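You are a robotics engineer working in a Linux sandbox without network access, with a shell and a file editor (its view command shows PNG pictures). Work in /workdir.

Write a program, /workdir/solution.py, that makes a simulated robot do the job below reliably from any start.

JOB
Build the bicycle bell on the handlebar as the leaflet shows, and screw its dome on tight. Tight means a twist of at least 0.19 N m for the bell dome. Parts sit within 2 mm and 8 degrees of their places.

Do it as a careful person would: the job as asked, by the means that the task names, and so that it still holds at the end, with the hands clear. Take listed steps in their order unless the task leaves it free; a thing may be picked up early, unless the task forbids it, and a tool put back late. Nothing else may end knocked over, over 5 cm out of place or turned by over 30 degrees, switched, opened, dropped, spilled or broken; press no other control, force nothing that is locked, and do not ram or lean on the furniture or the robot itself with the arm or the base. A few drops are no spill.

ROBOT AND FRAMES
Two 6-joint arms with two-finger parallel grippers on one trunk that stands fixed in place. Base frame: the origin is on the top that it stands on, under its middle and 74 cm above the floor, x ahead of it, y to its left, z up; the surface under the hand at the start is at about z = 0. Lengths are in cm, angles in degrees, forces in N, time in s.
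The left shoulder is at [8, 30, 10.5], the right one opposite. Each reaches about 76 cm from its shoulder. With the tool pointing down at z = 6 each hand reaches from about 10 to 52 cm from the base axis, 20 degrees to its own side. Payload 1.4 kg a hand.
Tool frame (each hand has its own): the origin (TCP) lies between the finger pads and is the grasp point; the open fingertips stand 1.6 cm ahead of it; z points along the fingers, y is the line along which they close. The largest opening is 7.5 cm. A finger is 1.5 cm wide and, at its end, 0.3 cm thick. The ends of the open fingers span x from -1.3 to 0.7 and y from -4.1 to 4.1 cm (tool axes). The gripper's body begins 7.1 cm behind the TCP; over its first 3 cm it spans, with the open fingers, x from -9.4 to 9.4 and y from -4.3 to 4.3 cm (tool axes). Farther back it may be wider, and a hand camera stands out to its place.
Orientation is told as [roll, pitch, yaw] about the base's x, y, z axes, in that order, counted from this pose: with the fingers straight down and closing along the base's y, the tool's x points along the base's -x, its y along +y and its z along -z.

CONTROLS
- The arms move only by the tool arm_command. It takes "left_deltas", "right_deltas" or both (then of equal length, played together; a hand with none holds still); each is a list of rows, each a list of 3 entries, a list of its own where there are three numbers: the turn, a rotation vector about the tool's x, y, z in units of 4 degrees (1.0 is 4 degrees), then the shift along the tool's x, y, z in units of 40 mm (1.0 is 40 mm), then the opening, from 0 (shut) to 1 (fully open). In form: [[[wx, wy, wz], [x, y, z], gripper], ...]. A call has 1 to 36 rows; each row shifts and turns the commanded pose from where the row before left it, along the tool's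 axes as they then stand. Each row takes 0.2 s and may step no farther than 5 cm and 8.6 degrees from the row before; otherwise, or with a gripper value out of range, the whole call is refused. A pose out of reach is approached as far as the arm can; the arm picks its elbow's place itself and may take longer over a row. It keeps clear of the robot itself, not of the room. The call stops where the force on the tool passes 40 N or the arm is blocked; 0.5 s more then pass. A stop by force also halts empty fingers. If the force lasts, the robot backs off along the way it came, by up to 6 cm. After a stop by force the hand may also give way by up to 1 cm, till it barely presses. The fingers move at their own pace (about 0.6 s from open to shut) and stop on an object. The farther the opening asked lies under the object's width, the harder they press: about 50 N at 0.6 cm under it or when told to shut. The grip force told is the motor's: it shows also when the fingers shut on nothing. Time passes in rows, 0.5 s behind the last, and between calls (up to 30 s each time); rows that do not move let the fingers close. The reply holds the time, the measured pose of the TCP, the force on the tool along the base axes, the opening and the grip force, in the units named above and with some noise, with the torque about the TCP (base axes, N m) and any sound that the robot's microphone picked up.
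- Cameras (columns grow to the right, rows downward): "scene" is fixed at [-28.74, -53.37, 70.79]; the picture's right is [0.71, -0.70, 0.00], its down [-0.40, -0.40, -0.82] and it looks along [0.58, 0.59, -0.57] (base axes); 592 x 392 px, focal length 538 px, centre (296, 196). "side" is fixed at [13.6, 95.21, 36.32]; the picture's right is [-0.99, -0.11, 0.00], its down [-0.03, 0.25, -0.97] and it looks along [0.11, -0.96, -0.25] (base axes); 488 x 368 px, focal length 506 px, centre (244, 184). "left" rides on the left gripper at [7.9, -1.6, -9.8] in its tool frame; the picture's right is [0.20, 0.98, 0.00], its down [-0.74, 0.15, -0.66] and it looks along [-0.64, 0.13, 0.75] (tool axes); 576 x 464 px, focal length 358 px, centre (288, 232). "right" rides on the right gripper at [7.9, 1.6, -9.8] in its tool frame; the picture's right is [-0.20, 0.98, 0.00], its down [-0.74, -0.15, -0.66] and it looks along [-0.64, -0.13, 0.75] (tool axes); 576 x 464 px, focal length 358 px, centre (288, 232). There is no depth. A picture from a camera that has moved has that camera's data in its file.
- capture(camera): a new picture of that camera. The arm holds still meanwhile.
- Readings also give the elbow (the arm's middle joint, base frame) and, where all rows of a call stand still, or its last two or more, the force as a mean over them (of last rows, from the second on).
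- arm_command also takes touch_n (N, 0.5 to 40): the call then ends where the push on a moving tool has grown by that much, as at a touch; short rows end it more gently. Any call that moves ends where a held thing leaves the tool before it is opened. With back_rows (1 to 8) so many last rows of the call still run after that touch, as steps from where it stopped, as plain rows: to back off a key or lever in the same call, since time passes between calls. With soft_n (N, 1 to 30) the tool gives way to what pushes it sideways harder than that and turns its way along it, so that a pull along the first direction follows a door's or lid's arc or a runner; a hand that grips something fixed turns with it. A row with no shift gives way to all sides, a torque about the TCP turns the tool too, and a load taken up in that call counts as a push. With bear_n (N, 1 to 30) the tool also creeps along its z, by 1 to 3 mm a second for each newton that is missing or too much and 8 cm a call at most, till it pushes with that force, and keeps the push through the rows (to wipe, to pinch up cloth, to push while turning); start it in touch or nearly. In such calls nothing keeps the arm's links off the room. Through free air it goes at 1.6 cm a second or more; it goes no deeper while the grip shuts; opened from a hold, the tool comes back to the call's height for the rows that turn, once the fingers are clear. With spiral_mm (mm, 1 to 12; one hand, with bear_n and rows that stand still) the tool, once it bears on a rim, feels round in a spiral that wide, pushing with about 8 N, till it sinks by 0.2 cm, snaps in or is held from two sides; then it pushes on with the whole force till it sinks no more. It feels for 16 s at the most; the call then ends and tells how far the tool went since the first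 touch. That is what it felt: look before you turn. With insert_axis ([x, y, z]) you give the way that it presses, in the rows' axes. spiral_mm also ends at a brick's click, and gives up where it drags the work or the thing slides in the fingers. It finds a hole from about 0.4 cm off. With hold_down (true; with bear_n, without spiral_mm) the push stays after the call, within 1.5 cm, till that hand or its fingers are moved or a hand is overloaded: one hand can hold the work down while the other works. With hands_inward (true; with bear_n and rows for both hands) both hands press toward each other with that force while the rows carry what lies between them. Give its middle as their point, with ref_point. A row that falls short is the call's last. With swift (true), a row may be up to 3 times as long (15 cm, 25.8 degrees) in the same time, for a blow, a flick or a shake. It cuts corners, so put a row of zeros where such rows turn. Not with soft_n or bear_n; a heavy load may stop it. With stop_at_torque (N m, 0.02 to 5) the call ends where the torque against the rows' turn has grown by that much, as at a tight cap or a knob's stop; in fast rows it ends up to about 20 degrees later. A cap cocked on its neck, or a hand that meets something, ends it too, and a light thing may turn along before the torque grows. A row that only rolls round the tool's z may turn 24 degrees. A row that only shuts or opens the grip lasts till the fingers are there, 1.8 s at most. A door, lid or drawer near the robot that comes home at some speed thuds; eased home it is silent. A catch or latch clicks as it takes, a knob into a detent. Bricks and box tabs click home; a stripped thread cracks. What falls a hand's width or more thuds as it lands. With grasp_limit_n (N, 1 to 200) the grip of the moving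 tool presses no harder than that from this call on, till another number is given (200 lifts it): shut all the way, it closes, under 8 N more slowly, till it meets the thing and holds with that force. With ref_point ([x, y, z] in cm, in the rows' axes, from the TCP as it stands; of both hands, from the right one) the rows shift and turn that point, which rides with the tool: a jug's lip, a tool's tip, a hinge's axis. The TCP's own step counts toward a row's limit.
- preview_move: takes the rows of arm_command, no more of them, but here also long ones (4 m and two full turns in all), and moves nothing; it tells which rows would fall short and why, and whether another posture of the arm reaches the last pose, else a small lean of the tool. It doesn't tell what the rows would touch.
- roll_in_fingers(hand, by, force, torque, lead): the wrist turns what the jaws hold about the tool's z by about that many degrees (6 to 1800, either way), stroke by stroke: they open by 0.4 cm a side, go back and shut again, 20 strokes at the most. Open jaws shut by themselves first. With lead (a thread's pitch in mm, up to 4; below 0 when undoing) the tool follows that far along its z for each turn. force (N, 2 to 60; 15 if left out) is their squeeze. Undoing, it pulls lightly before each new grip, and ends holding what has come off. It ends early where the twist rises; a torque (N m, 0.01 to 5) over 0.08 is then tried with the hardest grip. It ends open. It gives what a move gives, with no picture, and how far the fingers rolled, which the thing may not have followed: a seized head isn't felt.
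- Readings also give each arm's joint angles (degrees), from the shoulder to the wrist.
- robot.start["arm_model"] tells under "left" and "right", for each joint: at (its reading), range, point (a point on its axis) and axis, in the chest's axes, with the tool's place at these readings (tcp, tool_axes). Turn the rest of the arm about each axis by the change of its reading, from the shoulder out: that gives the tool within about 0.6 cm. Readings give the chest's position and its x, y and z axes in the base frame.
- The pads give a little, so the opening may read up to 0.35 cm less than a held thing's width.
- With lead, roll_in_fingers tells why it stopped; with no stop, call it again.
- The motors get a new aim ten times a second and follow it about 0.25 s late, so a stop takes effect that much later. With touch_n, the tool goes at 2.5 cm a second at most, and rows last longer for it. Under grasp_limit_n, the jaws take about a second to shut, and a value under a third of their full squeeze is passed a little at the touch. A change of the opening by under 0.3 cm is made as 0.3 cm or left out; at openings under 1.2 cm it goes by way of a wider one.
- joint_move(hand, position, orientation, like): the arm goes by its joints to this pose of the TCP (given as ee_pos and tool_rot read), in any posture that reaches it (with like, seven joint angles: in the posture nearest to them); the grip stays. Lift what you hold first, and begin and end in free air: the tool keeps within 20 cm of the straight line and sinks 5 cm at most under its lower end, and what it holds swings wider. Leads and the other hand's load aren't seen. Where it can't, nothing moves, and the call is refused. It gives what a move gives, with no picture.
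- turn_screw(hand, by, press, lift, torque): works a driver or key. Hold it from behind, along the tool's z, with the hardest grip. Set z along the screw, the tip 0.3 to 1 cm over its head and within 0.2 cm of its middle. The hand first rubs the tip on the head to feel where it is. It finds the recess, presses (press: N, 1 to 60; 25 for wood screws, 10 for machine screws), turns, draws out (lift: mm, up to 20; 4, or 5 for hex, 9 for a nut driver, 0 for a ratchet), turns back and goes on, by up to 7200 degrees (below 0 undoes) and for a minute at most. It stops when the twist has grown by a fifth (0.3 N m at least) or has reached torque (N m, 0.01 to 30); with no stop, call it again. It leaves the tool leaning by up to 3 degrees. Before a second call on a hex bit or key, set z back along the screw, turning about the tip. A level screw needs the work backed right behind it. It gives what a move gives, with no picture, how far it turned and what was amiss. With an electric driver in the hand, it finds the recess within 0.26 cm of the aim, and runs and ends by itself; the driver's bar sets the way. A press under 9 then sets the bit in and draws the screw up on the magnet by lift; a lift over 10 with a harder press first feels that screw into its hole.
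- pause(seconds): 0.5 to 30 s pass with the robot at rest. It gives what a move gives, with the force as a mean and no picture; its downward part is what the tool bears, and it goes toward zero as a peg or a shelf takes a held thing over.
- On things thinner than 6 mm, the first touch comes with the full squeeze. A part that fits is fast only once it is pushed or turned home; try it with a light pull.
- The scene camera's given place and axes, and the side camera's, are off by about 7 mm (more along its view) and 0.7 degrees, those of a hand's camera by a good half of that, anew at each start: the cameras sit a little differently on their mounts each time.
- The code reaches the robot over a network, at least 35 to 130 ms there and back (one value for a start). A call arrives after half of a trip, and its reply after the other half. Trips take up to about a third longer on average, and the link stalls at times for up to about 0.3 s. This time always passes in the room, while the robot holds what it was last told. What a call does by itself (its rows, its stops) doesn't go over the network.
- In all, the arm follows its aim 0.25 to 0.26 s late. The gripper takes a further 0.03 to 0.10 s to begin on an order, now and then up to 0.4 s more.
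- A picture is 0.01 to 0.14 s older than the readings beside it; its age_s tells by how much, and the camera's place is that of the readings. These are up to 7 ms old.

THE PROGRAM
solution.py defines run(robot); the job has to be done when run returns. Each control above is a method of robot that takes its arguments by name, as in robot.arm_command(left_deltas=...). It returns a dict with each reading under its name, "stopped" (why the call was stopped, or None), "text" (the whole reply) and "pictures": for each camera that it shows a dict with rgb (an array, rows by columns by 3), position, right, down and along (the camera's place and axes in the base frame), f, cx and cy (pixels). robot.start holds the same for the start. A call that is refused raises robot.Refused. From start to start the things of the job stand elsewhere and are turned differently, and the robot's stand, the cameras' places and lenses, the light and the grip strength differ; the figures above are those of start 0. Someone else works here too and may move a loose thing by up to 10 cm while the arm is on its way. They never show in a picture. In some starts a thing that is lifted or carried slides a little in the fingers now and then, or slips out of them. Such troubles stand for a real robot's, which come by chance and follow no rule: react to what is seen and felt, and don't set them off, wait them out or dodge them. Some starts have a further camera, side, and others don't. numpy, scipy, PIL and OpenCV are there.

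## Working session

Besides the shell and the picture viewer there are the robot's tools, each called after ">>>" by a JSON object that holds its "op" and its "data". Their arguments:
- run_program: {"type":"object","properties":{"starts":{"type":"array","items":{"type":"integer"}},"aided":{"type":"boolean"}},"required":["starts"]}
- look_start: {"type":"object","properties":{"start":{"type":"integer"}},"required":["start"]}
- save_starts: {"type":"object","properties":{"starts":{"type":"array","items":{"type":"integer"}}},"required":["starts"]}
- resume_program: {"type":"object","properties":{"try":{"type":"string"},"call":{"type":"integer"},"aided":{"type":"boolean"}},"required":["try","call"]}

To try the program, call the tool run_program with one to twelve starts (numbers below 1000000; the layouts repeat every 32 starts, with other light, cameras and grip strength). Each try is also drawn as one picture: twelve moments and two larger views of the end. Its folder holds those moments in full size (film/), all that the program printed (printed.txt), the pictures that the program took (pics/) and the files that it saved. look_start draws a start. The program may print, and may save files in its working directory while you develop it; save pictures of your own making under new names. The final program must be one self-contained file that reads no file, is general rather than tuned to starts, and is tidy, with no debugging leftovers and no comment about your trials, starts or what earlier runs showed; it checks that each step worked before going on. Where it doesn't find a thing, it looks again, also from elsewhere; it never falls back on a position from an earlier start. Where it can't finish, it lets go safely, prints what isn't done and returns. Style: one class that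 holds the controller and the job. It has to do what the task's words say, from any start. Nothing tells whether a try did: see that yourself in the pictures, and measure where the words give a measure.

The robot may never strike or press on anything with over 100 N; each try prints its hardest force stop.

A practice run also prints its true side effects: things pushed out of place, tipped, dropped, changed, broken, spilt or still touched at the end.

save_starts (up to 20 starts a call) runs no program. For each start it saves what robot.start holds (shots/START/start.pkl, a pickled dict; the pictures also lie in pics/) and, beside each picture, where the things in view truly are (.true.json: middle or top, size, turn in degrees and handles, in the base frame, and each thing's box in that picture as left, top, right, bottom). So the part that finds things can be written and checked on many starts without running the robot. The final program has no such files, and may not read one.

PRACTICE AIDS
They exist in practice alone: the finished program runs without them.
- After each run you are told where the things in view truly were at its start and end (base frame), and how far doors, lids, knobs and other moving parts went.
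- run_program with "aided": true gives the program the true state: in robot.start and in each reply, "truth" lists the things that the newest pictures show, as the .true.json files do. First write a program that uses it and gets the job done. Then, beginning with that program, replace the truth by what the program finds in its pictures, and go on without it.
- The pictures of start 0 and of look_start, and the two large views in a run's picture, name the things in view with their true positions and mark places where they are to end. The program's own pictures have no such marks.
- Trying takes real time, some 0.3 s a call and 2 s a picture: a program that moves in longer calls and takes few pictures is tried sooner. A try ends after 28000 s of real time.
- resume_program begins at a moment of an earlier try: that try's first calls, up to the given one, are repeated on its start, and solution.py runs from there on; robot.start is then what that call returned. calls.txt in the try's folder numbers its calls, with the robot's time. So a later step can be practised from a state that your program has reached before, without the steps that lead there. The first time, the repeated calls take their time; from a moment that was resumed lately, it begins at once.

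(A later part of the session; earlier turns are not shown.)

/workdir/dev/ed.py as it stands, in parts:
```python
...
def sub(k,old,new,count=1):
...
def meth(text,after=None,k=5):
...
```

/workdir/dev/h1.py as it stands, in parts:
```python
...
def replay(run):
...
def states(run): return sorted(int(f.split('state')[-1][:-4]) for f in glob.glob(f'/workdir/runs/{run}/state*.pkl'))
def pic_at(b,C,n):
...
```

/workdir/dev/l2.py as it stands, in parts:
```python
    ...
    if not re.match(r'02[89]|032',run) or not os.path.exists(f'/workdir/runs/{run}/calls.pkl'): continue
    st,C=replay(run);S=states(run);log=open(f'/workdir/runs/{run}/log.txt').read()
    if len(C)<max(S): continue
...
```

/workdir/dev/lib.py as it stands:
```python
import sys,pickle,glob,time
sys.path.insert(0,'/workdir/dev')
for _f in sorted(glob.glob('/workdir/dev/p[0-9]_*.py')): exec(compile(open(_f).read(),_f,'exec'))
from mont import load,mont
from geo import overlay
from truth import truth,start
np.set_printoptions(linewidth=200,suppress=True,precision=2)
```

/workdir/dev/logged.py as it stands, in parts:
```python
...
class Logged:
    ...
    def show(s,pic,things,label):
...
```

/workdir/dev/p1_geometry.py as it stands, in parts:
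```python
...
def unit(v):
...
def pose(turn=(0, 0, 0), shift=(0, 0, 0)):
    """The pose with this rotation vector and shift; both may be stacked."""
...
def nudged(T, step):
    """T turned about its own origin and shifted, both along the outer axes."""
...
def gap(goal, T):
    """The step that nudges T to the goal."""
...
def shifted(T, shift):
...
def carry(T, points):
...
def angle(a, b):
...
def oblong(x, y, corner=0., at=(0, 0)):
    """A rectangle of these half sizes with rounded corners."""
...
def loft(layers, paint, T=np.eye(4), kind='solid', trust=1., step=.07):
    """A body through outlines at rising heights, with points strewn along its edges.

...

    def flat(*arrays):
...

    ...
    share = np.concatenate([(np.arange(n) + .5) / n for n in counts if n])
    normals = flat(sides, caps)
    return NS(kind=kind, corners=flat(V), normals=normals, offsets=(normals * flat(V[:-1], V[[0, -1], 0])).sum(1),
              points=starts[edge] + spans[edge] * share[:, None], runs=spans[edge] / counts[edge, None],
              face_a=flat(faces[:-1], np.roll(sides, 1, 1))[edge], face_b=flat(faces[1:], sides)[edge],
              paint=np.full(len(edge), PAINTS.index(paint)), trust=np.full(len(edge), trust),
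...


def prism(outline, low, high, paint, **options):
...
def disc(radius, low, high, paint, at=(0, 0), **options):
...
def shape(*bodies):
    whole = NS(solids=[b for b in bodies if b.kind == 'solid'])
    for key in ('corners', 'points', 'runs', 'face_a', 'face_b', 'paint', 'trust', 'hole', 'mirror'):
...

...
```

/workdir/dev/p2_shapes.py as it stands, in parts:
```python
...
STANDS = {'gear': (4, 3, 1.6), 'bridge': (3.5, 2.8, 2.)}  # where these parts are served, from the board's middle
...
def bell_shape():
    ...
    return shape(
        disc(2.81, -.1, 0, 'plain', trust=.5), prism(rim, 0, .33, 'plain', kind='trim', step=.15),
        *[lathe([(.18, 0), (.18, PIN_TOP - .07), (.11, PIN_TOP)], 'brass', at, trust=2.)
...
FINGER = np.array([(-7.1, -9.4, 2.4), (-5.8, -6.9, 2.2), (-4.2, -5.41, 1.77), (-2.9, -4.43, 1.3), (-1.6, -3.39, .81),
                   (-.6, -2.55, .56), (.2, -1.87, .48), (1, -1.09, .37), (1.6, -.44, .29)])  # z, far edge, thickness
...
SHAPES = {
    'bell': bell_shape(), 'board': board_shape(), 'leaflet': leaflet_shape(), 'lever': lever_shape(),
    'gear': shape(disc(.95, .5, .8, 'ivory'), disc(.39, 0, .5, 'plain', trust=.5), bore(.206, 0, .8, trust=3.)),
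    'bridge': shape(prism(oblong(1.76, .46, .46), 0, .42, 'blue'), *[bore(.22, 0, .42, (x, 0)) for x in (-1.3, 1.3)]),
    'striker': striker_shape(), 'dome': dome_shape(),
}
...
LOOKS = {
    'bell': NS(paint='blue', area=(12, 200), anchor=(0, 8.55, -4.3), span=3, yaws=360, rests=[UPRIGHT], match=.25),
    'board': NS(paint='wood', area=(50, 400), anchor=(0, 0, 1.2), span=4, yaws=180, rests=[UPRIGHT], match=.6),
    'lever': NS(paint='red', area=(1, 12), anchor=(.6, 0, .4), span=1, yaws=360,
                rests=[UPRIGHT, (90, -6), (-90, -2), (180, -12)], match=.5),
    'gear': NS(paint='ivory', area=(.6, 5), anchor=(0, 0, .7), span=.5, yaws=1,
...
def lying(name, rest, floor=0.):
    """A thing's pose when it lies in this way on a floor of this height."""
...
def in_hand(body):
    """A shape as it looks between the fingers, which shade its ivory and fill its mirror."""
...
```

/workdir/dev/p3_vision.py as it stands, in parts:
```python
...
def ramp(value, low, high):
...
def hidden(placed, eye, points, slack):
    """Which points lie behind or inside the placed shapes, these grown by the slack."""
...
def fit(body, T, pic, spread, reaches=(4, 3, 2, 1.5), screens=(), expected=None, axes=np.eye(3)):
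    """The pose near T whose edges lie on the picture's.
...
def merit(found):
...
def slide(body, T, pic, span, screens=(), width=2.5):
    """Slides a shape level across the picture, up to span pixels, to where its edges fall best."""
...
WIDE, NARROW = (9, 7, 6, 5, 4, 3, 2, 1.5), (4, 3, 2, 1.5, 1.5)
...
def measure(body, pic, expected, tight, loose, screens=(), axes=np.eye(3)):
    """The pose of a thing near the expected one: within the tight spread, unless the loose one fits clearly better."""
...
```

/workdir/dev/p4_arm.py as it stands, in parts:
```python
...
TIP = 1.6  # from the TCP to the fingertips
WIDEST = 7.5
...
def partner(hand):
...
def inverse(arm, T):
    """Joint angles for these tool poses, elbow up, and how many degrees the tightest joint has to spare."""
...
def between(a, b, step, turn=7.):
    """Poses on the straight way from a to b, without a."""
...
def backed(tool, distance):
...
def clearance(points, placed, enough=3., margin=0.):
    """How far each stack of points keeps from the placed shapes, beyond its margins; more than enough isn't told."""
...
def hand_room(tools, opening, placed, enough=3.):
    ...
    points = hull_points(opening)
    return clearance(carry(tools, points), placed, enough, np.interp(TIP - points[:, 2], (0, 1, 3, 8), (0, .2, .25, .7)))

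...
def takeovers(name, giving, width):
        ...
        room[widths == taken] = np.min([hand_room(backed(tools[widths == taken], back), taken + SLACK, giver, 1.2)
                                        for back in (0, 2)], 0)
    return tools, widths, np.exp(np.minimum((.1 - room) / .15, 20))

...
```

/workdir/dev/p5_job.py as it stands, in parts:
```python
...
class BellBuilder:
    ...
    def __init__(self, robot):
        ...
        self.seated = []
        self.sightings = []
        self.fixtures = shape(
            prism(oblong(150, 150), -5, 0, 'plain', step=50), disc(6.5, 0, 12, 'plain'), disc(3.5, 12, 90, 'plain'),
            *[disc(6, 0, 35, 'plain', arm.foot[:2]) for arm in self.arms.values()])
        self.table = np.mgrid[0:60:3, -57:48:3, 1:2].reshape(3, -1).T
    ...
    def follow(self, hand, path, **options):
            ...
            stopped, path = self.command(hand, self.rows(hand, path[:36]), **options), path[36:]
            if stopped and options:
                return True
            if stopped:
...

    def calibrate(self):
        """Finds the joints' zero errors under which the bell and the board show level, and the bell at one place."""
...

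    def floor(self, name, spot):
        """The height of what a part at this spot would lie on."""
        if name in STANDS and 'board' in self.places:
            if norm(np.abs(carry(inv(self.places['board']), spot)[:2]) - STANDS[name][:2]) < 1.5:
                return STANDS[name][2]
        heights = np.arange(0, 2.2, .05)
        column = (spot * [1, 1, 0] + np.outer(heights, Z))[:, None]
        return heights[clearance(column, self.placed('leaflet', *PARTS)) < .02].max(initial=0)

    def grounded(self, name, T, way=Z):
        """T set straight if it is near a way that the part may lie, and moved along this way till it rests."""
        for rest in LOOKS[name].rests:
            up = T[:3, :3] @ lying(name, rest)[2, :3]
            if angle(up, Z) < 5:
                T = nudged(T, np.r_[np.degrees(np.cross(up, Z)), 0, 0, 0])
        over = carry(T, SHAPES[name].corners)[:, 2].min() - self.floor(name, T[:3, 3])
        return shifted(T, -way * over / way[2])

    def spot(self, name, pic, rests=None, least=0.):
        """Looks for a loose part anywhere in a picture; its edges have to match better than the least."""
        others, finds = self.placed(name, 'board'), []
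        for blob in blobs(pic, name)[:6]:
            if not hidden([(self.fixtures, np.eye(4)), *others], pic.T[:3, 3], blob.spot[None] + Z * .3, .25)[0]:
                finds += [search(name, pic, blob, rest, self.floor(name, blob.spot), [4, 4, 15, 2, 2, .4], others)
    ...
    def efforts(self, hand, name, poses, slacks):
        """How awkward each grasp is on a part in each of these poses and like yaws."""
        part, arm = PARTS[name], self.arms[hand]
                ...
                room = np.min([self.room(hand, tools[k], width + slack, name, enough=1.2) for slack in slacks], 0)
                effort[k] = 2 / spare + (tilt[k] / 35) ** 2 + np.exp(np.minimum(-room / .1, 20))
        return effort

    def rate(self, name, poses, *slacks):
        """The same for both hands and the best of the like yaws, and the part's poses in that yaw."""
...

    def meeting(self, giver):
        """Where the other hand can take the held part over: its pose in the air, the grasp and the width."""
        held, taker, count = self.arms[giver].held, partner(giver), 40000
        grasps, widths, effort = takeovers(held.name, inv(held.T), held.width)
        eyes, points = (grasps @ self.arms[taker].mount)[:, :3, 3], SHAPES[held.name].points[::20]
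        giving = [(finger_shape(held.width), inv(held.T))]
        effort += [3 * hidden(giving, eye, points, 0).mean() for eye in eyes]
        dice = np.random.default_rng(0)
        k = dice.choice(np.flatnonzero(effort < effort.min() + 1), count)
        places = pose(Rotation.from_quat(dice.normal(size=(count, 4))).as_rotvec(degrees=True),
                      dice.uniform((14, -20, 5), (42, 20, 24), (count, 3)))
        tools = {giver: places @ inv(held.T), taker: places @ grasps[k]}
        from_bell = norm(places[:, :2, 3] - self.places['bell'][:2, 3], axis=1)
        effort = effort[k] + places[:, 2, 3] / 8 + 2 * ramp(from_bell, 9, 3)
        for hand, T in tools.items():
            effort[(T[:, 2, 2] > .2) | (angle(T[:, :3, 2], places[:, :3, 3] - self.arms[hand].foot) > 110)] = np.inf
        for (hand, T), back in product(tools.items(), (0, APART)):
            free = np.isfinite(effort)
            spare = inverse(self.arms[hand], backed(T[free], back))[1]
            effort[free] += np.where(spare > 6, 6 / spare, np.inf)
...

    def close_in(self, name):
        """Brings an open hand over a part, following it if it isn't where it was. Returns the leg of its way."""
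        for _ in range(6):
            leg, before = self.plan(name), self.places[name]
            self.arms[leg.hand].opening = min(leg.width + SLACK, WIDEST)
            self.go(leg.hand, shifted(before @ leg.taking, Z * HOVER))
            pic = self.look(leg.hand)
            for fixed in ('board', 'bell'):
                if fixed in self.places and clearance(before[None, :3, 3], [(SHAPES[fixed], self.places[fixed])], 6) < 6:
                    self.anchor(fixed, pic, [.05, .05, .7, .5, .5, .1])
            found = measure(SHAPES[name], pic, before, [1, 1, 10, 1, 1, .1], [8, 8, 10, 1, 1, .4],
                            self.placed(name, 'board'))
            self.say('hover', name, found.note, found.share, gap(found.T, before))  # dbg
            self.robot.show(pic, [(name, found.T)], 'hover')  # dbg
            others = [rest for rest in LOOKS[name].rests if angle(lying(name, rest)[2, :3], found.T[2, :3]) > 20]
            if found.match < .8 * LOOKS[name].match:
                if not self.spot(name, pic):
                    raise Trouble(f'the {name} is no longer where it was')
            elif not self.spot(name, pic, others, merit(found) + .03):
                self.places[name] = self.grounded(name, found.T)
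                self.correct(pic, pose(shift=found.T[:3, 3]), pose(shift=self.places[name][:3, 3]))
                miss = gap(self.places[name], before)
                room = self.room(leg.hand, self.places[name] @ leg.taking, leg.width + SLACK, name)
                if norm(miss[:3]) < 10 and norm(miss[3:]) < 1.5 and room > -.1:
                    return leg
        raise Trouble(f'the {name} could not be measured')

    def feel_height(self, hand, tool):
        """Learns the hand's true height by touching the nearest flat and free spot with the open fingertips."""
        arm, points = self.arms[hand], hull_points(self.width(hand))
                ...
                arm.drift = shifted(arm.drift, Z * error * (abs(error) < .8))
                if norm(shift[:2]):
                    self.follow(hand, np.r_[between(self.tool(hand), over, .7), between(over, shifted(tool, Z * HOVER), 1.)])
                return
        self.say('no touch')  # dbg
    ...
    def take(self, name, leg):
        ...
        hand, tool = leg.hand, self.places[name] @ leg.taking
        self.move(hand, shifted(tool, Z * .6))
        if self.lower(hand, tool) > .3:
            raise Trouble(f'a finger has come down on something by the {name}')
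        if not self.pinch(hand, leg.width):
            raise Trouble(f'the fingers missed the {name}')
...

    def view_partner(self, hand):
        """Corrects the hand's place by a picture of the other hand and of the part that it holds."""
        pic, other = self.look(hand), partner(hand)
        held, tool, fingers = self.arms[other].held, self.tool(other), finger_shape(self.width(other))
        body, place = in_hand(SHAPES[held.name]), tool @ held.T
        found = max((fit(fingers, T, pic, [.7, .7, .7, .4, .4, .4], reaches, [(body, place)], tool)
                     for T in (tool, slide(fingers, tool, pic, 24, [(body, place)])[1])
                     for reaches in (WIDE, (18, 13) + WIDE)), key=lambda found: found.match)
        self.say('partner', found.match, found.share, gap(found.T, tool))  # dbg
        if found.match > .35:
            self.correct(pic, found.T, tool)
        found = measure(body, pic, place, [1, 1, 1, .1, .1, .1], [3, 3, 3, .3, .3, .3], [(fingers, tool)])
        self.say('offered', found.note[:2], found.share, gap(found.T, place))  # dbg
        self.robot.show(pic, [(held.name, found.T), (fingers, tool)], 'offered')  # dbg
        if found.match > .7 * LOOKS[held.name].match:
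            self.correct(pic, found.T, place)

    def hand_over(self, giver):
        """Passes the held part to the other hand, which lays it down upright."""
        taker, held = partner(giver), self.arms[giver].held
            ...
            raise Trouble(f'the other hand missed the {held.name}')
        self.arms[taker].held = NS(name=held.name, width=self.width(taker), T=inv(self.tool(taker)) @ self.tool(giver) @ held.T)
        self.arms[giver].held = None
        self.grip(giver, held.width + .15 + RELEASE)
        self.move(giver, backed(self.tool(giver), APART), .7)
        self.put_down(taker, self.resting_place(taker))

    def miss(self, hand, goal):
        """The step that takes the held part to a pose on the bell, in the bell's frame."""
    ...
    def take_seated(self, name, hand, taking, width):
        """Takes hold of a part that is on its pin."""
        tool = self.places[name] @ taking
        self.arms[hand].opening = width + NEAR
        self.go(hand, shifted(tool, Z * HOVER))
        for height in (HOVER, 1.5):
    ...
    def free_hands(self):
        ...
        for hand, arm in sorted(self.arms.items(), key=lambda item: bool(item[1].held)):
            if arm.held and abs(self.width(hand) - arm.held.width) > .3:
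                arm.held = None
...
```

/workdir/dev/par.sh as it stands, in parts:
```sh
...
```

```bash
cd /workdir/dev; cat > /tmp/e.py <<'EOF'
from ed import *
# shapes can be joined
sub(1,"""    normals = flat(sides, caps)
    return NS(kind=kind, corners=flat(V), normals=normals, offsets=(normals * flat(V[:-1], V[[0, -1], 0])).sum(1),
""","""    normals = flat(sides, caps)
    solid = NS(corners=flat(V), normals=normals, offsets=(normals * flat(V[:-1], V[[0, -1], 0])).sum(1))
    return NS(solids=[solid] * (kind == 'solid'), corners=flat(V),
""")
sub(1,"whole = NS(solids=[b for b in bodies if b.kind == 'solid'])","whole = NS(solids=[solid for b in bodies for solid in b.solids])")
meth('''
def finger_shape(opening, T=np.eye(4)):
    """Both fingers and the palm of a tool at T, as they show; they touch a little farther out."""
    bodies = [prism(oblong(4.5, 5, at=(-4.1, 0)), -10, -7.1, 'plain', T=T, trust=0., step=9)]
    for side in (1, -1):
        layers = []
        for z, far, thick in FINGER:
            near, pad = .564 + .013 * (1.6 - z), opening / 2 - .012 + .047 * (1.6 - z)
            outline = np.array([(far, pad), (near, pad), (near, pad + thick), (far, pad + min(thick, .45))])
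            layers.append(((outline * [1, side])[::side], z - .12))
        for pair in zip(layers, layers[1:]):
            body = loft(pair, 'plain', T=T, step=.12)
            lengthwise, at_tip = np.abs(unit(body.runs) @ T[:3, 2]) > .3, carry(inv(T), body.points)[:, 2] > 1.47
            body.trust *= lengthwise & (pair[0][1] > -4.5) | at_tip
            bodies.append(body)
    return shape(*bodies)
''',k=2)
sub(2,"disc(2.81, -.1, 0, 'plain', trust=.5), prism(rim","disc(2.81, -.1, 0, 'plain', trust=.5), disc(2.4, -.4, 0, 'plain', trust=0., step=9),\n        prism(rim")
sub(5,"disc(6, 0, 35, 'plain', arm.foot[:2])","disc(4.3, 0, 35, 'plain', arm.foot[:2])")
sub(5,"        self.sightings = []\n","        self.sightings = []\n        self.tried = []\n")
sub(5,"""                effort[k] = 2 / spare + (tilt[k] / 35) ** 2 + np.exp(np.minimum(-room / .1, 20))
        return effort""","""                effort[k] = 2 / spare + (tilt[k] / 35) ** 2 + np.exp(np.minimum(-room / .1, 20))
        repeats = sum((norm(tools[..., :3, 3] - T[:3, 3], axis=-1) < 1) & (np.abs(tools - T)[..., :3, :3] < .3).all((3, 4))
                      for T in self.tried)
        return effort * (1 + repeats) + repeats ** 2 / 2""")
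sub(5,'''        """How awkward each grasp is on a part in each of these poses and like yaws."""''','''        """How awkward each grasp is on a part in each of these poses and like yaws; the more so if it was tried."""''')
meth('''
    def holds(self, hand):
        """Tells whether something keeps the fingers from closing as far as they are told."""
        return self.width(hand) > self.arms[hand].opening + .2
''',after='width')
sub(5,"""            if stopped and options:
                return True""","""            if self.arms[hand].held and not self.holds(hand):
                raise Trouble(f'the {self.arms[hand].held.name} has slipped out of the fingers')
            if stopped and options:
                return True""")
sub(5,"if arm.held and abs(self.width(hand) - arm.held.width) > .3:","if not self.holds(hand):")
meth('''
    def stand(self, name, spot):
        """The height of the part's stand on the board if it is at this spot, else 0."""
        if name not in STANDS or 'board' not in self.places:
            return 0
        return STANDS[name][2] * (norm(np.abs(carry(inv(self.places['board']), spot)[:2]) - STANDS[name][:2]) < 1.5)
''',after='calibrate')
meth('''
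    def floor(self, name, spot):
        """The height of what a part at this spot would lie on."""
        heights = np.arange(0, 2.2, .05)
        column = (spot * [1, 1, 0] + np.outer(heights, Z))[:, None]
        return heights[clearance(column, self.placed('leaflet', *PARTS)) < .02].max(initial=self.stand(name, spot))
''')
meth('''
    def grounded(self, name, T, way=Z):
        """T set straight if it is near a way that the part may lie, and moved along this way till it rests."""
        for rest in LOOKS[name].rests:
            up = T[:3, :3] @ lying(name, rest)[2, :3]
            if angle(up, Z) < 5:
                T = nudged(T, np.r_[np.degrees(np.cross(up, Z)), 0, 0, 0])
        points, way, stand = carry(T, SHAPES[name].points[::3]), way / way[2], self.stand(name, T[:3, 3])
        if stand and T[2, 2] > .99:
            return shifted(T, way * (stand - points[:, 2].min()))
        rises, ground = np.arange(-1.2, 1, .02), [(self.fixtures, np.eye(4)), *self.placed(name, 'leaflet')]
        free = clearance(points + np.outer(rises, way)[:, None], ground, .1) > -.08
        return shifted(T, way * min(rises[1:][free[1:] & ~free[:-1]] + .07, key=abs, default=0))
''')
meth('''
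    def meeting_efforts(self, giver, places, grasps):
        """How awkward it is to hand the held part over in these poses, to these grasps."""
        tools = {giver: places @ inv(self.arms[giver].held.T), partner(giver): places @ grasps}
        from_bell = norm(places[:, :2, 3] - self.places['bell'][:2, 3], axis=1)
        effort = places[:, 2, 3] / 8 + 2 * ramp(from_bell, 9, 3)
        for hand, T in tools.items():
            effort[(T[:, 2, 2] > .2) | (angle(T[:, :3, 2], places[:, :3, 3] - self.arms[hand].foot) > 110)] = np.inf
        for (hand, T), back in product(tools.items(), (0, APART)):
            free = effort < 1e4
            effort[free] += np.exp((6 - inverse(self.arms[hand], backed(T[free], back))[1]) / 6)
        for (hand, T), back in product(tools.items(), (0, APART)):
            free = effort < 1e4
            room = hand_room(backed(T[free], back), 4, [(self.fixtures, np.eye(4)), *self.placed()])
            effort[free] += np.exp(np.minimum((1.5 - room) / .5, 20))
        return effort
''',after='plan')
meth('''
    def meeting(self, giver):
        """Where the other hand can take the held part over: its pose in the air, the grasp and the width."""
        held, dice = self.arms[giver].held, np.random.default_rng(0)
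        grasps, widths, handing = takeovers(held.name, inv(held.T), held.width)
        giving, points = [(finger_shape(held.width), inv(held.T))], SHAPES[held.name].points[::20]
        handing += [3 * hidden(giving, eye[:3, 3], points, 0).mean() for eye in grasps @ self.arms[partner(giver)].mount]
        k = dice.choice(np.flatnonzero(handing < handing.min() + .7), 20000)
        places = pose(Rotation.from_quat(dice.normal(size=(len(k), 4))).as_rotvec(degrees=True),
                      dice.uniform((14, -20, 5), (42, 20, 24), (len(k), 3)))
        for spread in (3, 2, 1, 0):
            effort = handing[k] + self.meeting_efforts(giver, places, grasps[k])
            best = np.repeat(effort.argsort()[:20], 40)
            k, places = k[best], nudged(places[best], spread * dice.normal(0, (5, 5, 5, 1, 1, 1), (len(best), 6)))
        self.say('meeting', effort.min(), handing[k[0]], places[0, :3, 3], *[(T[:3, 2].round(1), T[:3, 0].round(1)) for T in (places[0] @ inv(held.T), places[0] @ grasps[k[0]])], widths[k[0]])  # dbg
        if effort.min() > 100:
            raise Trouble(f'the {held.name} cannot be handed over')
        return places[0], grasps[k[0]], widths[k[0]]
''')
sub(4,"for back in (0, 2)], 0)\n    return tools, widths, np.exp(np.minimum((.1 - room) / .15, 20))","for back in (-.3, 2)], 0)\n    return tools, widths, np.exp(np.minimum((.15 - room) / .25, 20))")
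meth('''
    def view_partner(self, hand):
        """Corrects the hand's place by a picture of the other hand and of the part that it holds."""
        pic, other = self.look(hand), partner(hand)
        held, tool = self.arms[other].held, self.tool(other)
        body, fingers = in_hand(SHAPES[held.name]), finger_shape(self.width(other), inv(held.T))
        both, place = shape(body, fingers), tool @ held.T
        starts = [place, slide(both, place, pic, 36)[1], slide(body, place, pic, 36, [(fingers, place)])[1]]
        found = max((fit(both, T, pic, [1, 1, 1, .4, .4, .4], reaches, (), place)
                     for T in starts for reaches in (NARROW, WIDE)), key=lambda found: found.match)
        self.say('partner', found.match, found.share, gap(found.T, place))  # dbg
        if found.match > .25:
            self.correct(pic, found.T, place)
        found = measure(body, pic, place, [1, 1, 1, .05, .05, .05], [3, 3, 3, .2, .2, .2], [(fingers, place)])
        self.say('offered', found.note[:2], found.share, gap(found.T, place))  # dbg
        self.robot.show(pic, [(held.name, found.T), (fingers, place)], 'offered')  # dbg
        if found.match > .7 * LOOKS[held.name].match:
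            self.correct(pic, found.T, place)
''')
sub(5,"""        self.arms[taker].held = NS(name=held.name, width=self.width(taker), T=inv(self.tool(taker)) @ self.tool(giver) @ held.T)
        self.arms[giver].held = None
""","""        taken = NS(name=held.name, width=self.width(taker), T=inv(self.tool(taker)) @ self.tool(giver) @ held.T)
        self.arms[taker].held, self.arms[giver].held = taken, None
""")
sub(5,"""        self.move(giver, backed(self.tool(giver), APART), .7)
        self.put_down""","""        self.move(giver, backed(self.tool(giver), APART), .7)
        if not self.holds(taker):
            raise Trouble(f'the {held.name} fell as it was handed over')
        self.put_down""")
meth('''
    def close_in(self, name):
        """Brings an open hand over a part, following it if it isn't where it was. Returns the leg of its way."""
        for _ in range(6):
            leg, before = self.plan(name), self.places[name]
            self.tried.append(before @ leg.taking)
            self.arms[leg.hand].opening = opening = min(leg.width + SLACK, WIDEST)
            self.go(leg.hand, shifted(before @ leg.taking, Z * HOVER))
            pic = self.look(leg.hand)
            for fixed in {'board', 'bell'} & set(self.places):
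                if clearance(before[None, :3, 3], [(SHAPES[fixed], self.places[fixed])], 6) < 6:
                    self.anchor(fixed, pic, [.05, .05, .7, .5, .5, .1])
            found = measure(SHAPES[name], pic, before, [1, 1, 10, 1, 1, .1], [8, 8, 10, 1, 1, .4],
                            self.placed(name, 'board'))
            self.say('hover', name, found.note, found.share, gap(found.T, before))  # dbg
            self.robot.show(pic, [(name, found.T)], 'hover')  # dbg
            others = [rest for rest in LOOKS[name].rests if angle(lying(name, rest)[2, :3], found.T[2, :3]) > 20]
            if found.match < .8 * LOOKS[name].match:
                if not self.spot(name, pic):
                    raise Trouble(f'the {name} is no longer where it was')
            elif not self.spot(name, pic, others, merit(found) + .03):
                self.places[name] = place = self.grounded(name, found.T)
                self.correct(pic, pose(shift=found.T[:3, 3]), pose(shift=place[:3, 3]))
                room, planned = self.room(leg.hand, np.array([place, before]) @ leg.taking, opening, name)
                miss = gap(place, before)
                if norm(miss[:3]) < 10 and norm(miss[3:]) < 1.5 and room > min(planned, 0) - .1:
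                    return leg
        raise Trouble(f'the {name} could not be measured')
''')
sub(5,"for fixed in {'board', 'bell'} & set(self.places):","for fixed in sorted({'board', 'bell'} & set(self.places), reverse=True):")
sub(5,"""        self.move(hand, shifted(tool, Z * .6))
        if self.lower""","""        self.move(hand, shifted(tool, Z * .6))
        if norm(gap(tool, self.tool(hand))[3:5]) > .6:
            raise Trouble(f'the hand does not get to the {name}')
        if self.lower""")
sub(5,"""                if norm(shift[:2]):
                    self.follow(hand, np.r_[between(self.tool(hand), over, .7), between(over, shifted(tool, Z * HOVER), 1.)])""","""                if norm(shift[:2]):
                    back = between(over, shifted(tool, Z * HOVER), 1.)
                    self.follow(hand, np.r_[between(self.tool(hand), over, .7), back])""")
sub(4,"""    return clearance(carry(tools, points), placed, enough, np.interp(TIP - points[:, 2], (0, 1, 3, 8), (0, .2, .25, .7)))""","""    margins = np.interp(TIP - points[:, 2], (0, 1, 3, 8), (0, .2, .25, .7))
    return clearance(carry(tools, points), placed, enough, margins)""")
sub(5,"""        tool = self.places[name] @ taking
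        self.arms[hand].opening = width + NEAR""","""        tool = self.places[name] @ taking
        self.tried.append(tool)
        self.arms[hand].opening = width + NEAR""")
EOF
./py /tmp/e.py; cat >> h1.py <<'EOF'
_b=builder
def builder(run,n):
    b=_b(run,n)
    for k,v in dict(tried=[],last_known=np.eye(4)).items(): vars(b).setdefault(k,v)
    b.say=lambda *a:print('   ',*[np.round(x,2) if isinstance(x,(float,np.floating,np.ndarray)) else x for x in a])
    return b
EOF
cat > /tmp/v.py <<'EOF'
from h1 import *
import re
for run in('032_start55','032_start32','032_start41'):
    st,C=replay(run);S=states(run);log=open(f'/workdir/runs/{run}/log.txt').read()
    ns=[int(x) for x in re.findall(r'#(\d+) partner',log)]
    for n1,n2 in zip(ns[::2],ns[1::2]):
        b=builder(run,n2);print(run,n1,n2)
        taker=C[n1-1][1]['camera'];b.arms[taker].drift=np.eye(4)
        t=time.time();b.meeting(partner(taker));print(time.time()-t)
        for n in(n1,n2):
            pic_at(b,C,n);b.view_partner(taker)
EOF
./py /tmp/v.py; grep -h "partner\|offered" ../runs/032_start41/log.txt
```

```text
 115.5 #59 partner 0.44 0.9 [-0.73 -0.02  2.28  0.24  0.92 -0.26]
 115.5 #59 offered [0.68 0.79] 0.86 [ 1.   -0.66 -2.97 -0.34 -0.52  0.42]
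 117.2 #61 partner 0.49 0.94 [-0.03  0.88 -0.7   0.09 -0.2  -0.06]
 117.2 #61 offered [0.8  0.81] 0.74 [ 0.52 -0.38  0.53 -0.09  0.22  0.07]Traceback (most recent call last):
  File "/tmp/v.py", line 1, in <module>
    from h1 import *
  File "/workdir/dev/h1.py", line 2, in <module>
    from lib import *
  File "/workdir/dev/lib.py", line 3, in <module>
    for _f in sorted(glob.glob('/workdir/dev/p[0-9]_*.py')): exec(compile(open(_f).read(),_f,'exec'))
                                                             ~~~~^^^^^^^^^^^^^^^^^^^^^^^^^^^^^^^^^^^^
  File "/workdir/dev/p2_shapes.py", line 88, in <module>
    'bell': bell_shape(), 'board': board_shape(), 'leaflet': leaflet_shape(), 'lever': lever_shape(),
            ~~~~~~~~~~^^
  File "/workdir/dev/p2_shapes.py", line 16, in bell_shape
    disc(2.81, -.1, 0, 'plain', trust=.5), disc(2.4, -.4, 0, 'plain', trust=0., step=9),
                                           ~~~~^^^^^^^^^^^^^^^^^^^^^^^^^^^^^^^^^^^^^^^^
  File "/workdir/dev/p1_geometry.py", line 124, in disc
    return lathe([(radius, low), (radius, high)], paint, at, **options)
  File "/workdir/dev/p1_geometry.py", line 120, in lathe
    return loft([(arc(r, count=36 if profile[0][0] > .9 else 16, at=at), z) for r, z in profile], paint, **options)
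  File "/workdir/dev/p1_geometry.py", line 105, in loft
    share = np.concatenate([(np.arange(n) + .5) / n for n in counts if n])
ValueError: need at least one array to concatenate
```

```bash
cd /workdir/dev; sed -i "s/disc(2.4, -.4, 0, 'plain', trust=0., step=9)/disc(2.4, -.4, 0, 'plain', trust=0., step=1)/" p2_shapes.py; ./py /tmp/v.py
```

```text
032_start55 95 98
    meeting 2.0 0.47 [25.47  7.65  5.11] (array([-0.1, -0.8, -0.6]), array([ 0.2,  0.6, -0.8])) (array([ 0.4,  0.7, -0.6]), array([ 0.9, -0.4,  0.1])) 0.89
6.905106067657471
    partner 0.41 0.99 [ 0.58  0.74 -0.16 -0.06  0.57 -0.12]
    offered [0.59 0.63] 0.89 [ 0.46  0.27  0.92 -0.02  0.02 -0.  ]
    partner 0.39 0.97 [-0.31 -0.86 -1.07 -0.   -0.09  0.08]
    offered [0.47 0.5 ] 0.84 [-0.    0.48  0.85 -0.01  0.01  0.01]
032_start55 203 205
    meeting 3.78 0.56 [35.2   1.44 14.1 ] (array([ 0. ,  1. , -0.2]), array([-0.9, -0.1, -0.3])) (array([ 0.1, -1. ,  0. ]), array([-0.3, -0. , -1. ])) 0.89
4.451076030731201
    partner 0.54 0.99 [-2.68 -0.48  2.06  0.26  0.01 -0.19]
    offered [0.63 0.68] 0.95 [ 0.2  -0.64 -0.71 -0.02 -0.   -0.01]
    partner 0.58 0.95 [ 0.46  1.05  1.41  0.1  -0.16  0.09]
    offered [0.59 0.61] 0.91 [ 0.24 -0.23 -0.25 -0.01 -0.   -0.  ]
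032_start32 194 197
    meeting 3.28 0.33 [36.72  1.06 14.69] (array([ 0.2, -1. , -0.1]), array([ 0.1,  0.1, -1. ])) (array([ 0. ,  1. , -0.1]), array([ 0.8, -0.1, -0.6])) 4.29
4.2510058879852295
    partner 0.63 1.0 [ 1.02  0.68 -0.38 -0.1  -0.17 -0.11]
    offered [0.72 0.76] 1.0 [-0.59  0.56 -0.5   0.02 -0.02 -0.03]
    partner 0.61 1.0 [ 0.08  0.36 -1.15 -0.04 -0.06 -0.1 ]
    offered [0.74 0.74] 1.0 [-0.6   0.25 -0.52  0.02 -0.   -0.02]
032_start32 270 273
    meeting 3.92 0.44 [23.13  2.69 17.05] (array([ 0. , -1. , -0.3]), array([-0.8, -0.2,  0.6])) (array([-0.,  1.,  0.]), array([-0.6,  0. , -0.8])) 4.29
3.9137394428253174
    partner 0.71 0.96 [-0.5  -0.62 -0.44 -0.21 -0.04 -0.12]
    offered [0.76 0.77] 0.95 [-0.21  0.05 -0.58  0.01 -0.01 -0.01]
    partner 0.69 1.0 [0.27 0.26 0.29 0.02 0.05 0.06]
    offered [0.75 0.77] 1.0 [-0.68  0.17 -0.54  0.02 -0.02 -0.03]
032_start41 59 61
    meeting 2.03 0.52 [31.25 12.89  5.42] (array([ 0.1, -0.8, -0.6]), array([-0. ,  0.6, -0.8])) (array([-0.2,  0.6, -0.7]), array([-0.9, -0.5, -0.2])) 0.89
6.796579360961914
    partner 0.53 0.9 [ 3.08 -0.51 -0.74  0.01  0.51  0.14]
    offered [0.7  0.74] 0.84 [-0.63 -0.27 -0.21 -0.06 -0.01  0.02]
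    partner 0.45 0.94 [ 3.44  0.02  0.77  0.13  0.1  -0.2 ]
    offered [0.68 0.76] 0.74 [-1.03 -0.26 -1.3  -0.08 -0.01  0.02]
```

```bash
cd /workdir/dev; python build.py; sh par.sh t12.py 41,42,48,52
```

```text
1652 lines
41 | le lH 5.5=0.2+0.2 w0.6| ge l  0.7=0.2+0.5 w1.9| br r  1.2=0.7+0.6 w3.5| st l* 2.2=0.4+0.4 w1.2| do r  0.3=0.1+0.2 w5.8 11s
42 | le l  0.6=0.2+0.4 w0.9| ge l  0.6=0.2+0.4 w1.9| br l* 3.9=0.4+1.5 w0.9| st l* 1.6=0.1+0.1 w1.2| do r  0.3=0.1+0.2 w5.8 7s
48 | le rH 5.3=0.1+0.1 w0.6| ge r  0.7=0.3+0.4 w1.9| br r  0.7=0.2+0.6 w3.5| st l* 1.5=0.1+0.1 w4.3| do l* 4.3=1.1+1.9 w5.8 11s
52 | le r  0.6=0.1+0.4 w0.9| ge l  0.5=0.1+0.4 w1.9| br r  1.5=0.9+0.6 w3.5| st r* 4.8=2.0+1.4 w4.3| do r  0.3=0.1+0.3 w5.8 5s
```

>>> {"op": "run_program", "data": {"starts": [73,71,77,80,83,84,93,106], "aided": true}}

```text
start 73: the program ran to its end; ended at 847 s after 568 calls; force stops 0; side effects: none; picture: runs/033_start73/film.png
truly, at the start (base frame, cm): thumb lever middle [37.1, -1.9, 0.7], turned -112.0 degrees; gear middle [20.8, 17.8, 2.0], turned -99.0 degrees; bridge middle [13.9, 11.3, 2.2], turned -99.0 degrees; striker middle [14.4, 24.2, 0.8], turned -88.0 degrees; bell dome middle [19.1, -0.8, 1.3], turned 41.0 degrees; bell leaflet middle [56.4, 11.0, 13.3], turned -74.0 degrees; bell parts board middle [17.3, 14.3, 1.1], turned -99.0 degrees
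truly, at the end (base frame, cm): thumb lever middle [28.1, -11.8, 7.9], turned -90.0 degrees; gear middle [30.5, -9.6, 7.6], turned -109.0 degrees; bridge middle [29.6, -10.5, 8.3], turned -137.0 degrees; striker middle [30.5, -11.0, 8.4], turned -89.0 degrees; bell dome middle [30.5, -11.0, 9.1], turned 43.0 degrees; bell parts board middle [17.2, 14.3, 1.1], turned -99.0 degrees; blue plug middle [20.2, 70.0, 0.8], turned 0.0 degrees; bell leaflet middle [56.4, 11.0, 13.3], turned -74.0 degrees
 380.0 #264 TROUBLE a finger has come down on something by the striker
 410.2 #282 TROUBLE the striker is not between the fingers

start 71: the program ran to its end; ended at 590 s after 395 calls; force stops 0; side effects: none; picture: runs/033_start71/film.png
truly, at the start (base frame, cm): thumb lever middle [21.9, 23.9, 1.9], turned -26.0 degrees; gear middle [30.5, 21.7, 2.0], turned -93.0 degrees; bridge middle [24.3, 14.5, 2.2], turned -93.0 degrees; striker middle [26.9, -12.3, 0.7], turned 39.0 degrees; bell dome middle [30.9, -34.3, 1.3], turned -24.0 degrees; bell leaflet middle [58.5, 21.7, 13.3], turned -83.0 degrees; bell parts board middle [27.3, 17.8, 1.1], turned -93.0 degrees
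truly, at the end (base frame, cm): thumb lever middle [28.1, -6.7, 7.9], turned -90.0 degrees; gear middle [30.5, -4.7, 7.6], turned 85.0 degrees; bridge middle [29.5, -5.5, 8.3], turned 43.0 degrees; striker middle [30.5, -6.0, 8.4], turned 90.0 degrees; bell dome middle [30.5, -6.0, 9.1], turned 75.0 degrees; bell parts board middle [27.3, 17.8, 1.1], turned -93.0 degrees; bell leaflet middle [58.5, 21.7, 13.3], turned -83.0 degrees

start 77: the program ran to its end; ended at 141 s after 65 calls; force stops 0; side effects: none; picture: runs/033_start77/film.png
truly, at the start (base frame, cm): thumb lever middle [42.3, 39.3, 0.7], turned -11.0 degrees; gear middle [54.1, 25.3, 2.0], turned -160.0 degrees; bridge middle [45.0, 28.1, 2.2], turned -160.0 degrees; striker middle [46.4, 9.9, 0.7], turned 94.0 degrees; bell dome middle [7.2, 6.7, 1.3], turned -21.0 degrees; bell parts board middle [49.3, 26.7, 1.1], turned -160.0 degrees; bell leaflet middle [69.2, 7.3, 13.3], turned -139.0 degrees
truly, at the end (base frame, cm): thumb lever middle [42.3, 39.3, 0.7], turned -11.0 degrees; gear middle [54.1, 25.3, 2.0], turned -160.0 degrees; bridge middle [45.0, 28.1, 2.2], turned -160.0 degrees; striker middle [46.4, 9.9, 0.7], turned 94.0 degrees; bell dome middle [7.2, 6.7, 1.3], turned -21.0 degrees; bell parts board middle [49.3, 26.7, 1.1], turned -160.0 degrees
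   [31 arm_command] STOP stopped in row 5 (right hand): the arm was blocked; the commanded pose is now the measured one []
  67.8 #31 TROUBLE stopped in row 5 (right hand): the arm was blocked; the commanded pose is now the measured one
   [62 arm_command] STOP stopped in row 6 (right hand): the arm was blocked (forearm on something outside); the commanded pose is now the measured one []
 137.2 #62 TROUBLE stopped in row 6 (right hand): the arm was blocked (forearm on something outside); the commanded pose is now the measured one
Stopped: the base of the bell was not found. Not done: lever, gear, bridge, striker, dome.

start 80: the program ran to its end; ended at 795 s after 641 calls; force stops 0; side effects: none; picture: runs/033_start80/film.png
truly, at the start (base frame, cm): thumb lever middle [22.1, 0.7, 1.3], turned -109.0 degrees; striker middle [35.2, 17.2, 0.7], turned 144.0 degrees; bell dome middle [25.5, -21.4, 1.3], turned 97.0 degrees; bell leaflet middle [53.3, 10.2, 13.3], turned -93.0 degrees; bell parts board middle [20.0, 10.9, 1.1], turned -110.0 degrees; blue plug middle [20.2, 65.0, 0.8], turned 0.0 degrees
truly, at the end (base frame, cm): thumb lever middle [28.1, -16.8, 7.9], turned -92.0 degrees; bridge middle [16.6, -7.1, 0.2], turned 178.0 degrees; striker middle [35.2, 17.2, 0.7], turned 144.0 degrees; bell dome middle [25.5, -21.4, 1.3], turned 97.0 degrees; bell parts board middle [20.0, 10.9, 1.1], turned -110.0 degrees; blue plug middle [20.2, 65.0, 0.8], turned 0.0 degrees; white plug middle [11.2, 65.1, 0.6], turned 0.0 degrees; bell leaflet middle [53.3, 10.2, 13.3], turned -93.0 degrees
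 318.5 #224 TROUBLE the base of the bell is not to be seen
 368.0 #267 TROUBLE the base of the bell is not to be seen
 412.0 #312 TROUBLE the base of the bell is not to be seen
 454.8 #355 TROUBLE the base of the bell is not to be seen
 545.0 #430 TROUBLE the base of the bell is not to be seen
 571.3 #443 TROUBLE the bridge is no longer where it was
 652.8 #512 TROUBLE the base of the bell is not to be seen
 699.7 #554 TROUBLE the base of the bell is not to be seen
 776.9 #630 TROUBLE the base of the bell is not to be seen
Stopped: the bridge could not be put on. Not done: bridge, striker, dome.

start 83: the program ran to its end; ended at 986 s after 636 calls; force stops 1, the hardest at 42 N; side effects: none; picture: runs/033_start83/film.png
truly, at the start (base frame, cm): thumb lever middle [24.1, 9.4, 0.7], turned 164.0 degrees; gear middle [51.9, 28.7, 2.0], turned -137.0 degrees; bridge middle [42.5, 27.8, 2.2], turned -137.0 degrees; striker middle [51.4, 38.9, 0.7], turned -47.0 degrees; bell dome middle [9.4, 12.5, 1.3], turned -99.0 degrees; bell parts board middle [47.0, 28.2, 1.1], turned -137.0 degrees; bell leaflet middle [70.1, 6.3, 13.3], turned -141.0 degrees
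truly, at the end (base frame, cm): thumb lever middle [29.2, 10.7, 7.9], turned -135.0 degrees; gear middle [32.4, 10.5, 7.6], turned 130.0 degrees; bridge middle [31.1, 10.6, 8.3], turned 177.0 degrees; striker middle [31.5, 9.6, 8.4], turned 45.0 degrees; bell dome middle [31.5, 9.5, 9.1], turned 36.0 degrees; bell parts board middle [46.8, 28.1, 1.1], turned -137.0 degrees
  74.6 #31 TROUBLE the lever is no longer where it was
   [45 arm_command] STOP stopped in row 8 (right hand): the force on the tool passed its limit at 42 N (the readings are from after the stop); the commanded pose is now the measured one []
 109.8 #45 TROUBLE stopped in row 8 (right hand): the force on the tool passed its limit at 42 N (the readings are from after the stop); the commanded pose is now the measured one
   [74 arm_command] STOP stopped in row 7 (right hand): the held thing left the tool; the commanded pose is now the measured one []
 157.4 #74 TROUBLE the lever has slipped out of the fingers
 227.8 #128 TROUBLE the gear is no longer where it was
   [311 arm_command] STOP stopped in row 1 (right hand): the held thing left the tool; the commanded pose is now the measured one []
 467.1 #311 TROUBLE the striker has slipped out of the fingers
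   [335 arm_command] STOP stopped in row 8 (right hand): the held thing left the tool; the commanded pose is now the measured one []
 504.9 #335 TROUBLE the striker has slipped out of the fingers
 522.1 #343 TROUBLE the striker is no longer where it was
 548.3 #352 TROUBLE the striker is no longer where it was
 739.4 #500 TROUBLE the base of the bell is not to be seen
 774.4 #527 TROUBLE a finger has come down on something by the dome

start 84: the program ran to its end; ended at 841 s after 598 calls; force stops 0; side effects: none; picture: runs/033_start84/film.png
truly, at the start (base frame, cm): thumb lever middle [36.3, 1.2, 0.7], turned 76.0 degrees; gear middle [27.9, 19.7, 2.0], turned -117.0 degrees; bridge middle [19.3, 15.6, 2.2], turned -117.0 degrees; striker middle [25.6, -0.1, 0.6], turned -121.0 degrees; bell dome middle [37.9, -35.1, 1.3], turned -120.0 degrees; bell leaflet middle [54.0, 25.8, 13.3], turned -96.0 degrees; bell parts board middle [23.4, 17.5, 1.1], turned -117.0 degrees
truly, at the end (base frame, cm): striker middle [30.5, -6.0, 8.4], turned 90.0 degrees; bell dome middle [30.5, -6.0, 9.1], turned -47.0 degrees; bell parts board middle [23.4, 17.5, 1.1], turned -117.0 degrees; bell leaflet middle [54.0, 25.8, 13.3], turned -96.0 degrees; white plug middle [11.2, 75.1, 0.6], turned 0.0 degrees
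   [213 arm_command] STOP stopped in row 6 (right hand): the held thing left the tool; the commanded pose is now the measured one []
 270.6 #213 TROUBLE the striker has slipped out of the fingers
 309.5 #235 TROUBLE a finger has come down on something by the striker
 341.0 #257 TROUBLE a finger has come down on something by the striker
 376.1 #282 TROUBLE a finger has come down on something by the striker
 414.8 #305 TROUBLE the fingers missed the striker

start 93: the program ran to its end; ended at 614 s after 415 calls; force stops 0; side effects: none; picture: runs/033_start93/film.png
truly, at the start (base frame, cm): thumb lever middle [26.3, -28.4, 0.7], turned -100.0 degrees; gear middle [32.0, 13.1, 2.0], turned -114.0 degrees; bridge middle [23.6, 8.7, 2.2], turned -114.0 degrees; striker middle [25.7, 19.2, 1.9], turned 107.0 degrees; bell dome middle [24.1, -18.4, 1.3], turned -13.0 degrees; bell parts board middle [27.6, 10.7, 1.1], turned -114.0 degrees; bell leaflet middle [54.5, -0.5, 13.3], turned -83.0 degrees
truly, at the end (base frame, cm): thumb lever middle [28.1, -16.8, 7.9], turned -90.0 degrees; gear middle [30.5, -14.7, 7.6], turned 7.0 degrees; bridge middle [29.6, -15.5, 8.3], turned 42.0 degrees; striker middle [30.4, -16.0, 8.4], turned -90.0 degrees; bell dome middle [30.5, -16.0, 9.1], turned -32.0 degrees; bell parts board middle [27.5, 10.7, 1.1], turned -114.0 degrees
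   [221 arm_command] STOP stopped in row 5 (right hand): the held thing left the tool; the commanded pose is now the measured one []
 301.5 #221 TROUBLE the striker has slipped out of the fingers

start 106: the program ran to its end; ended at 536 s after 369 calls; force stops 0; side effects: none; picture: runs/033_start106/film.png
truly, at the start (base frame, cm): thumb lever middle [10.0, 16.2, 0.7], turned -137.0 degrees; gear middle [25.3, 21.1, 2.0], turned -79.0 degrees; bridge middle [21.1, 12.6, 2.2], turned -79.0 degrees; striker middle [29.9, 27.8, 0.7], turned -166.0 degrees; bell dome middle [35.4, -16.0, 1.3], turned -92.0 degrees; bell leaflet middle [47.4, 24.2, 13.3], turned -89.0 degrees; bell parts board middle [23.2, 16.6, 1.1], turned -79.0 degrees
truly, at the end (base frame, cm): thumb lever middle [18.1, -6.8, 7.9], turned -89.0 degrees; gear middle [20.5, -4.7, 7.6], turned -159.0 degrees; bridge middle [19.5, -5.5, 8.3], turned -137.0 degrees; striker middle [20.5, -6.0, 8.4], turned -91.0 degrees; bell dome middle [20.5, -6.0, 9.1], turned -35.0 degrees; bell parts board middle [23.2, 16.6, 1.1], turned -79.0 degrees; bell leaflet middle [47.4, 24.2, 13.3], turned -89.0 degrees; blue plug middle [10.2, 75.0, 0.8], turned 0.0 degrees
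```

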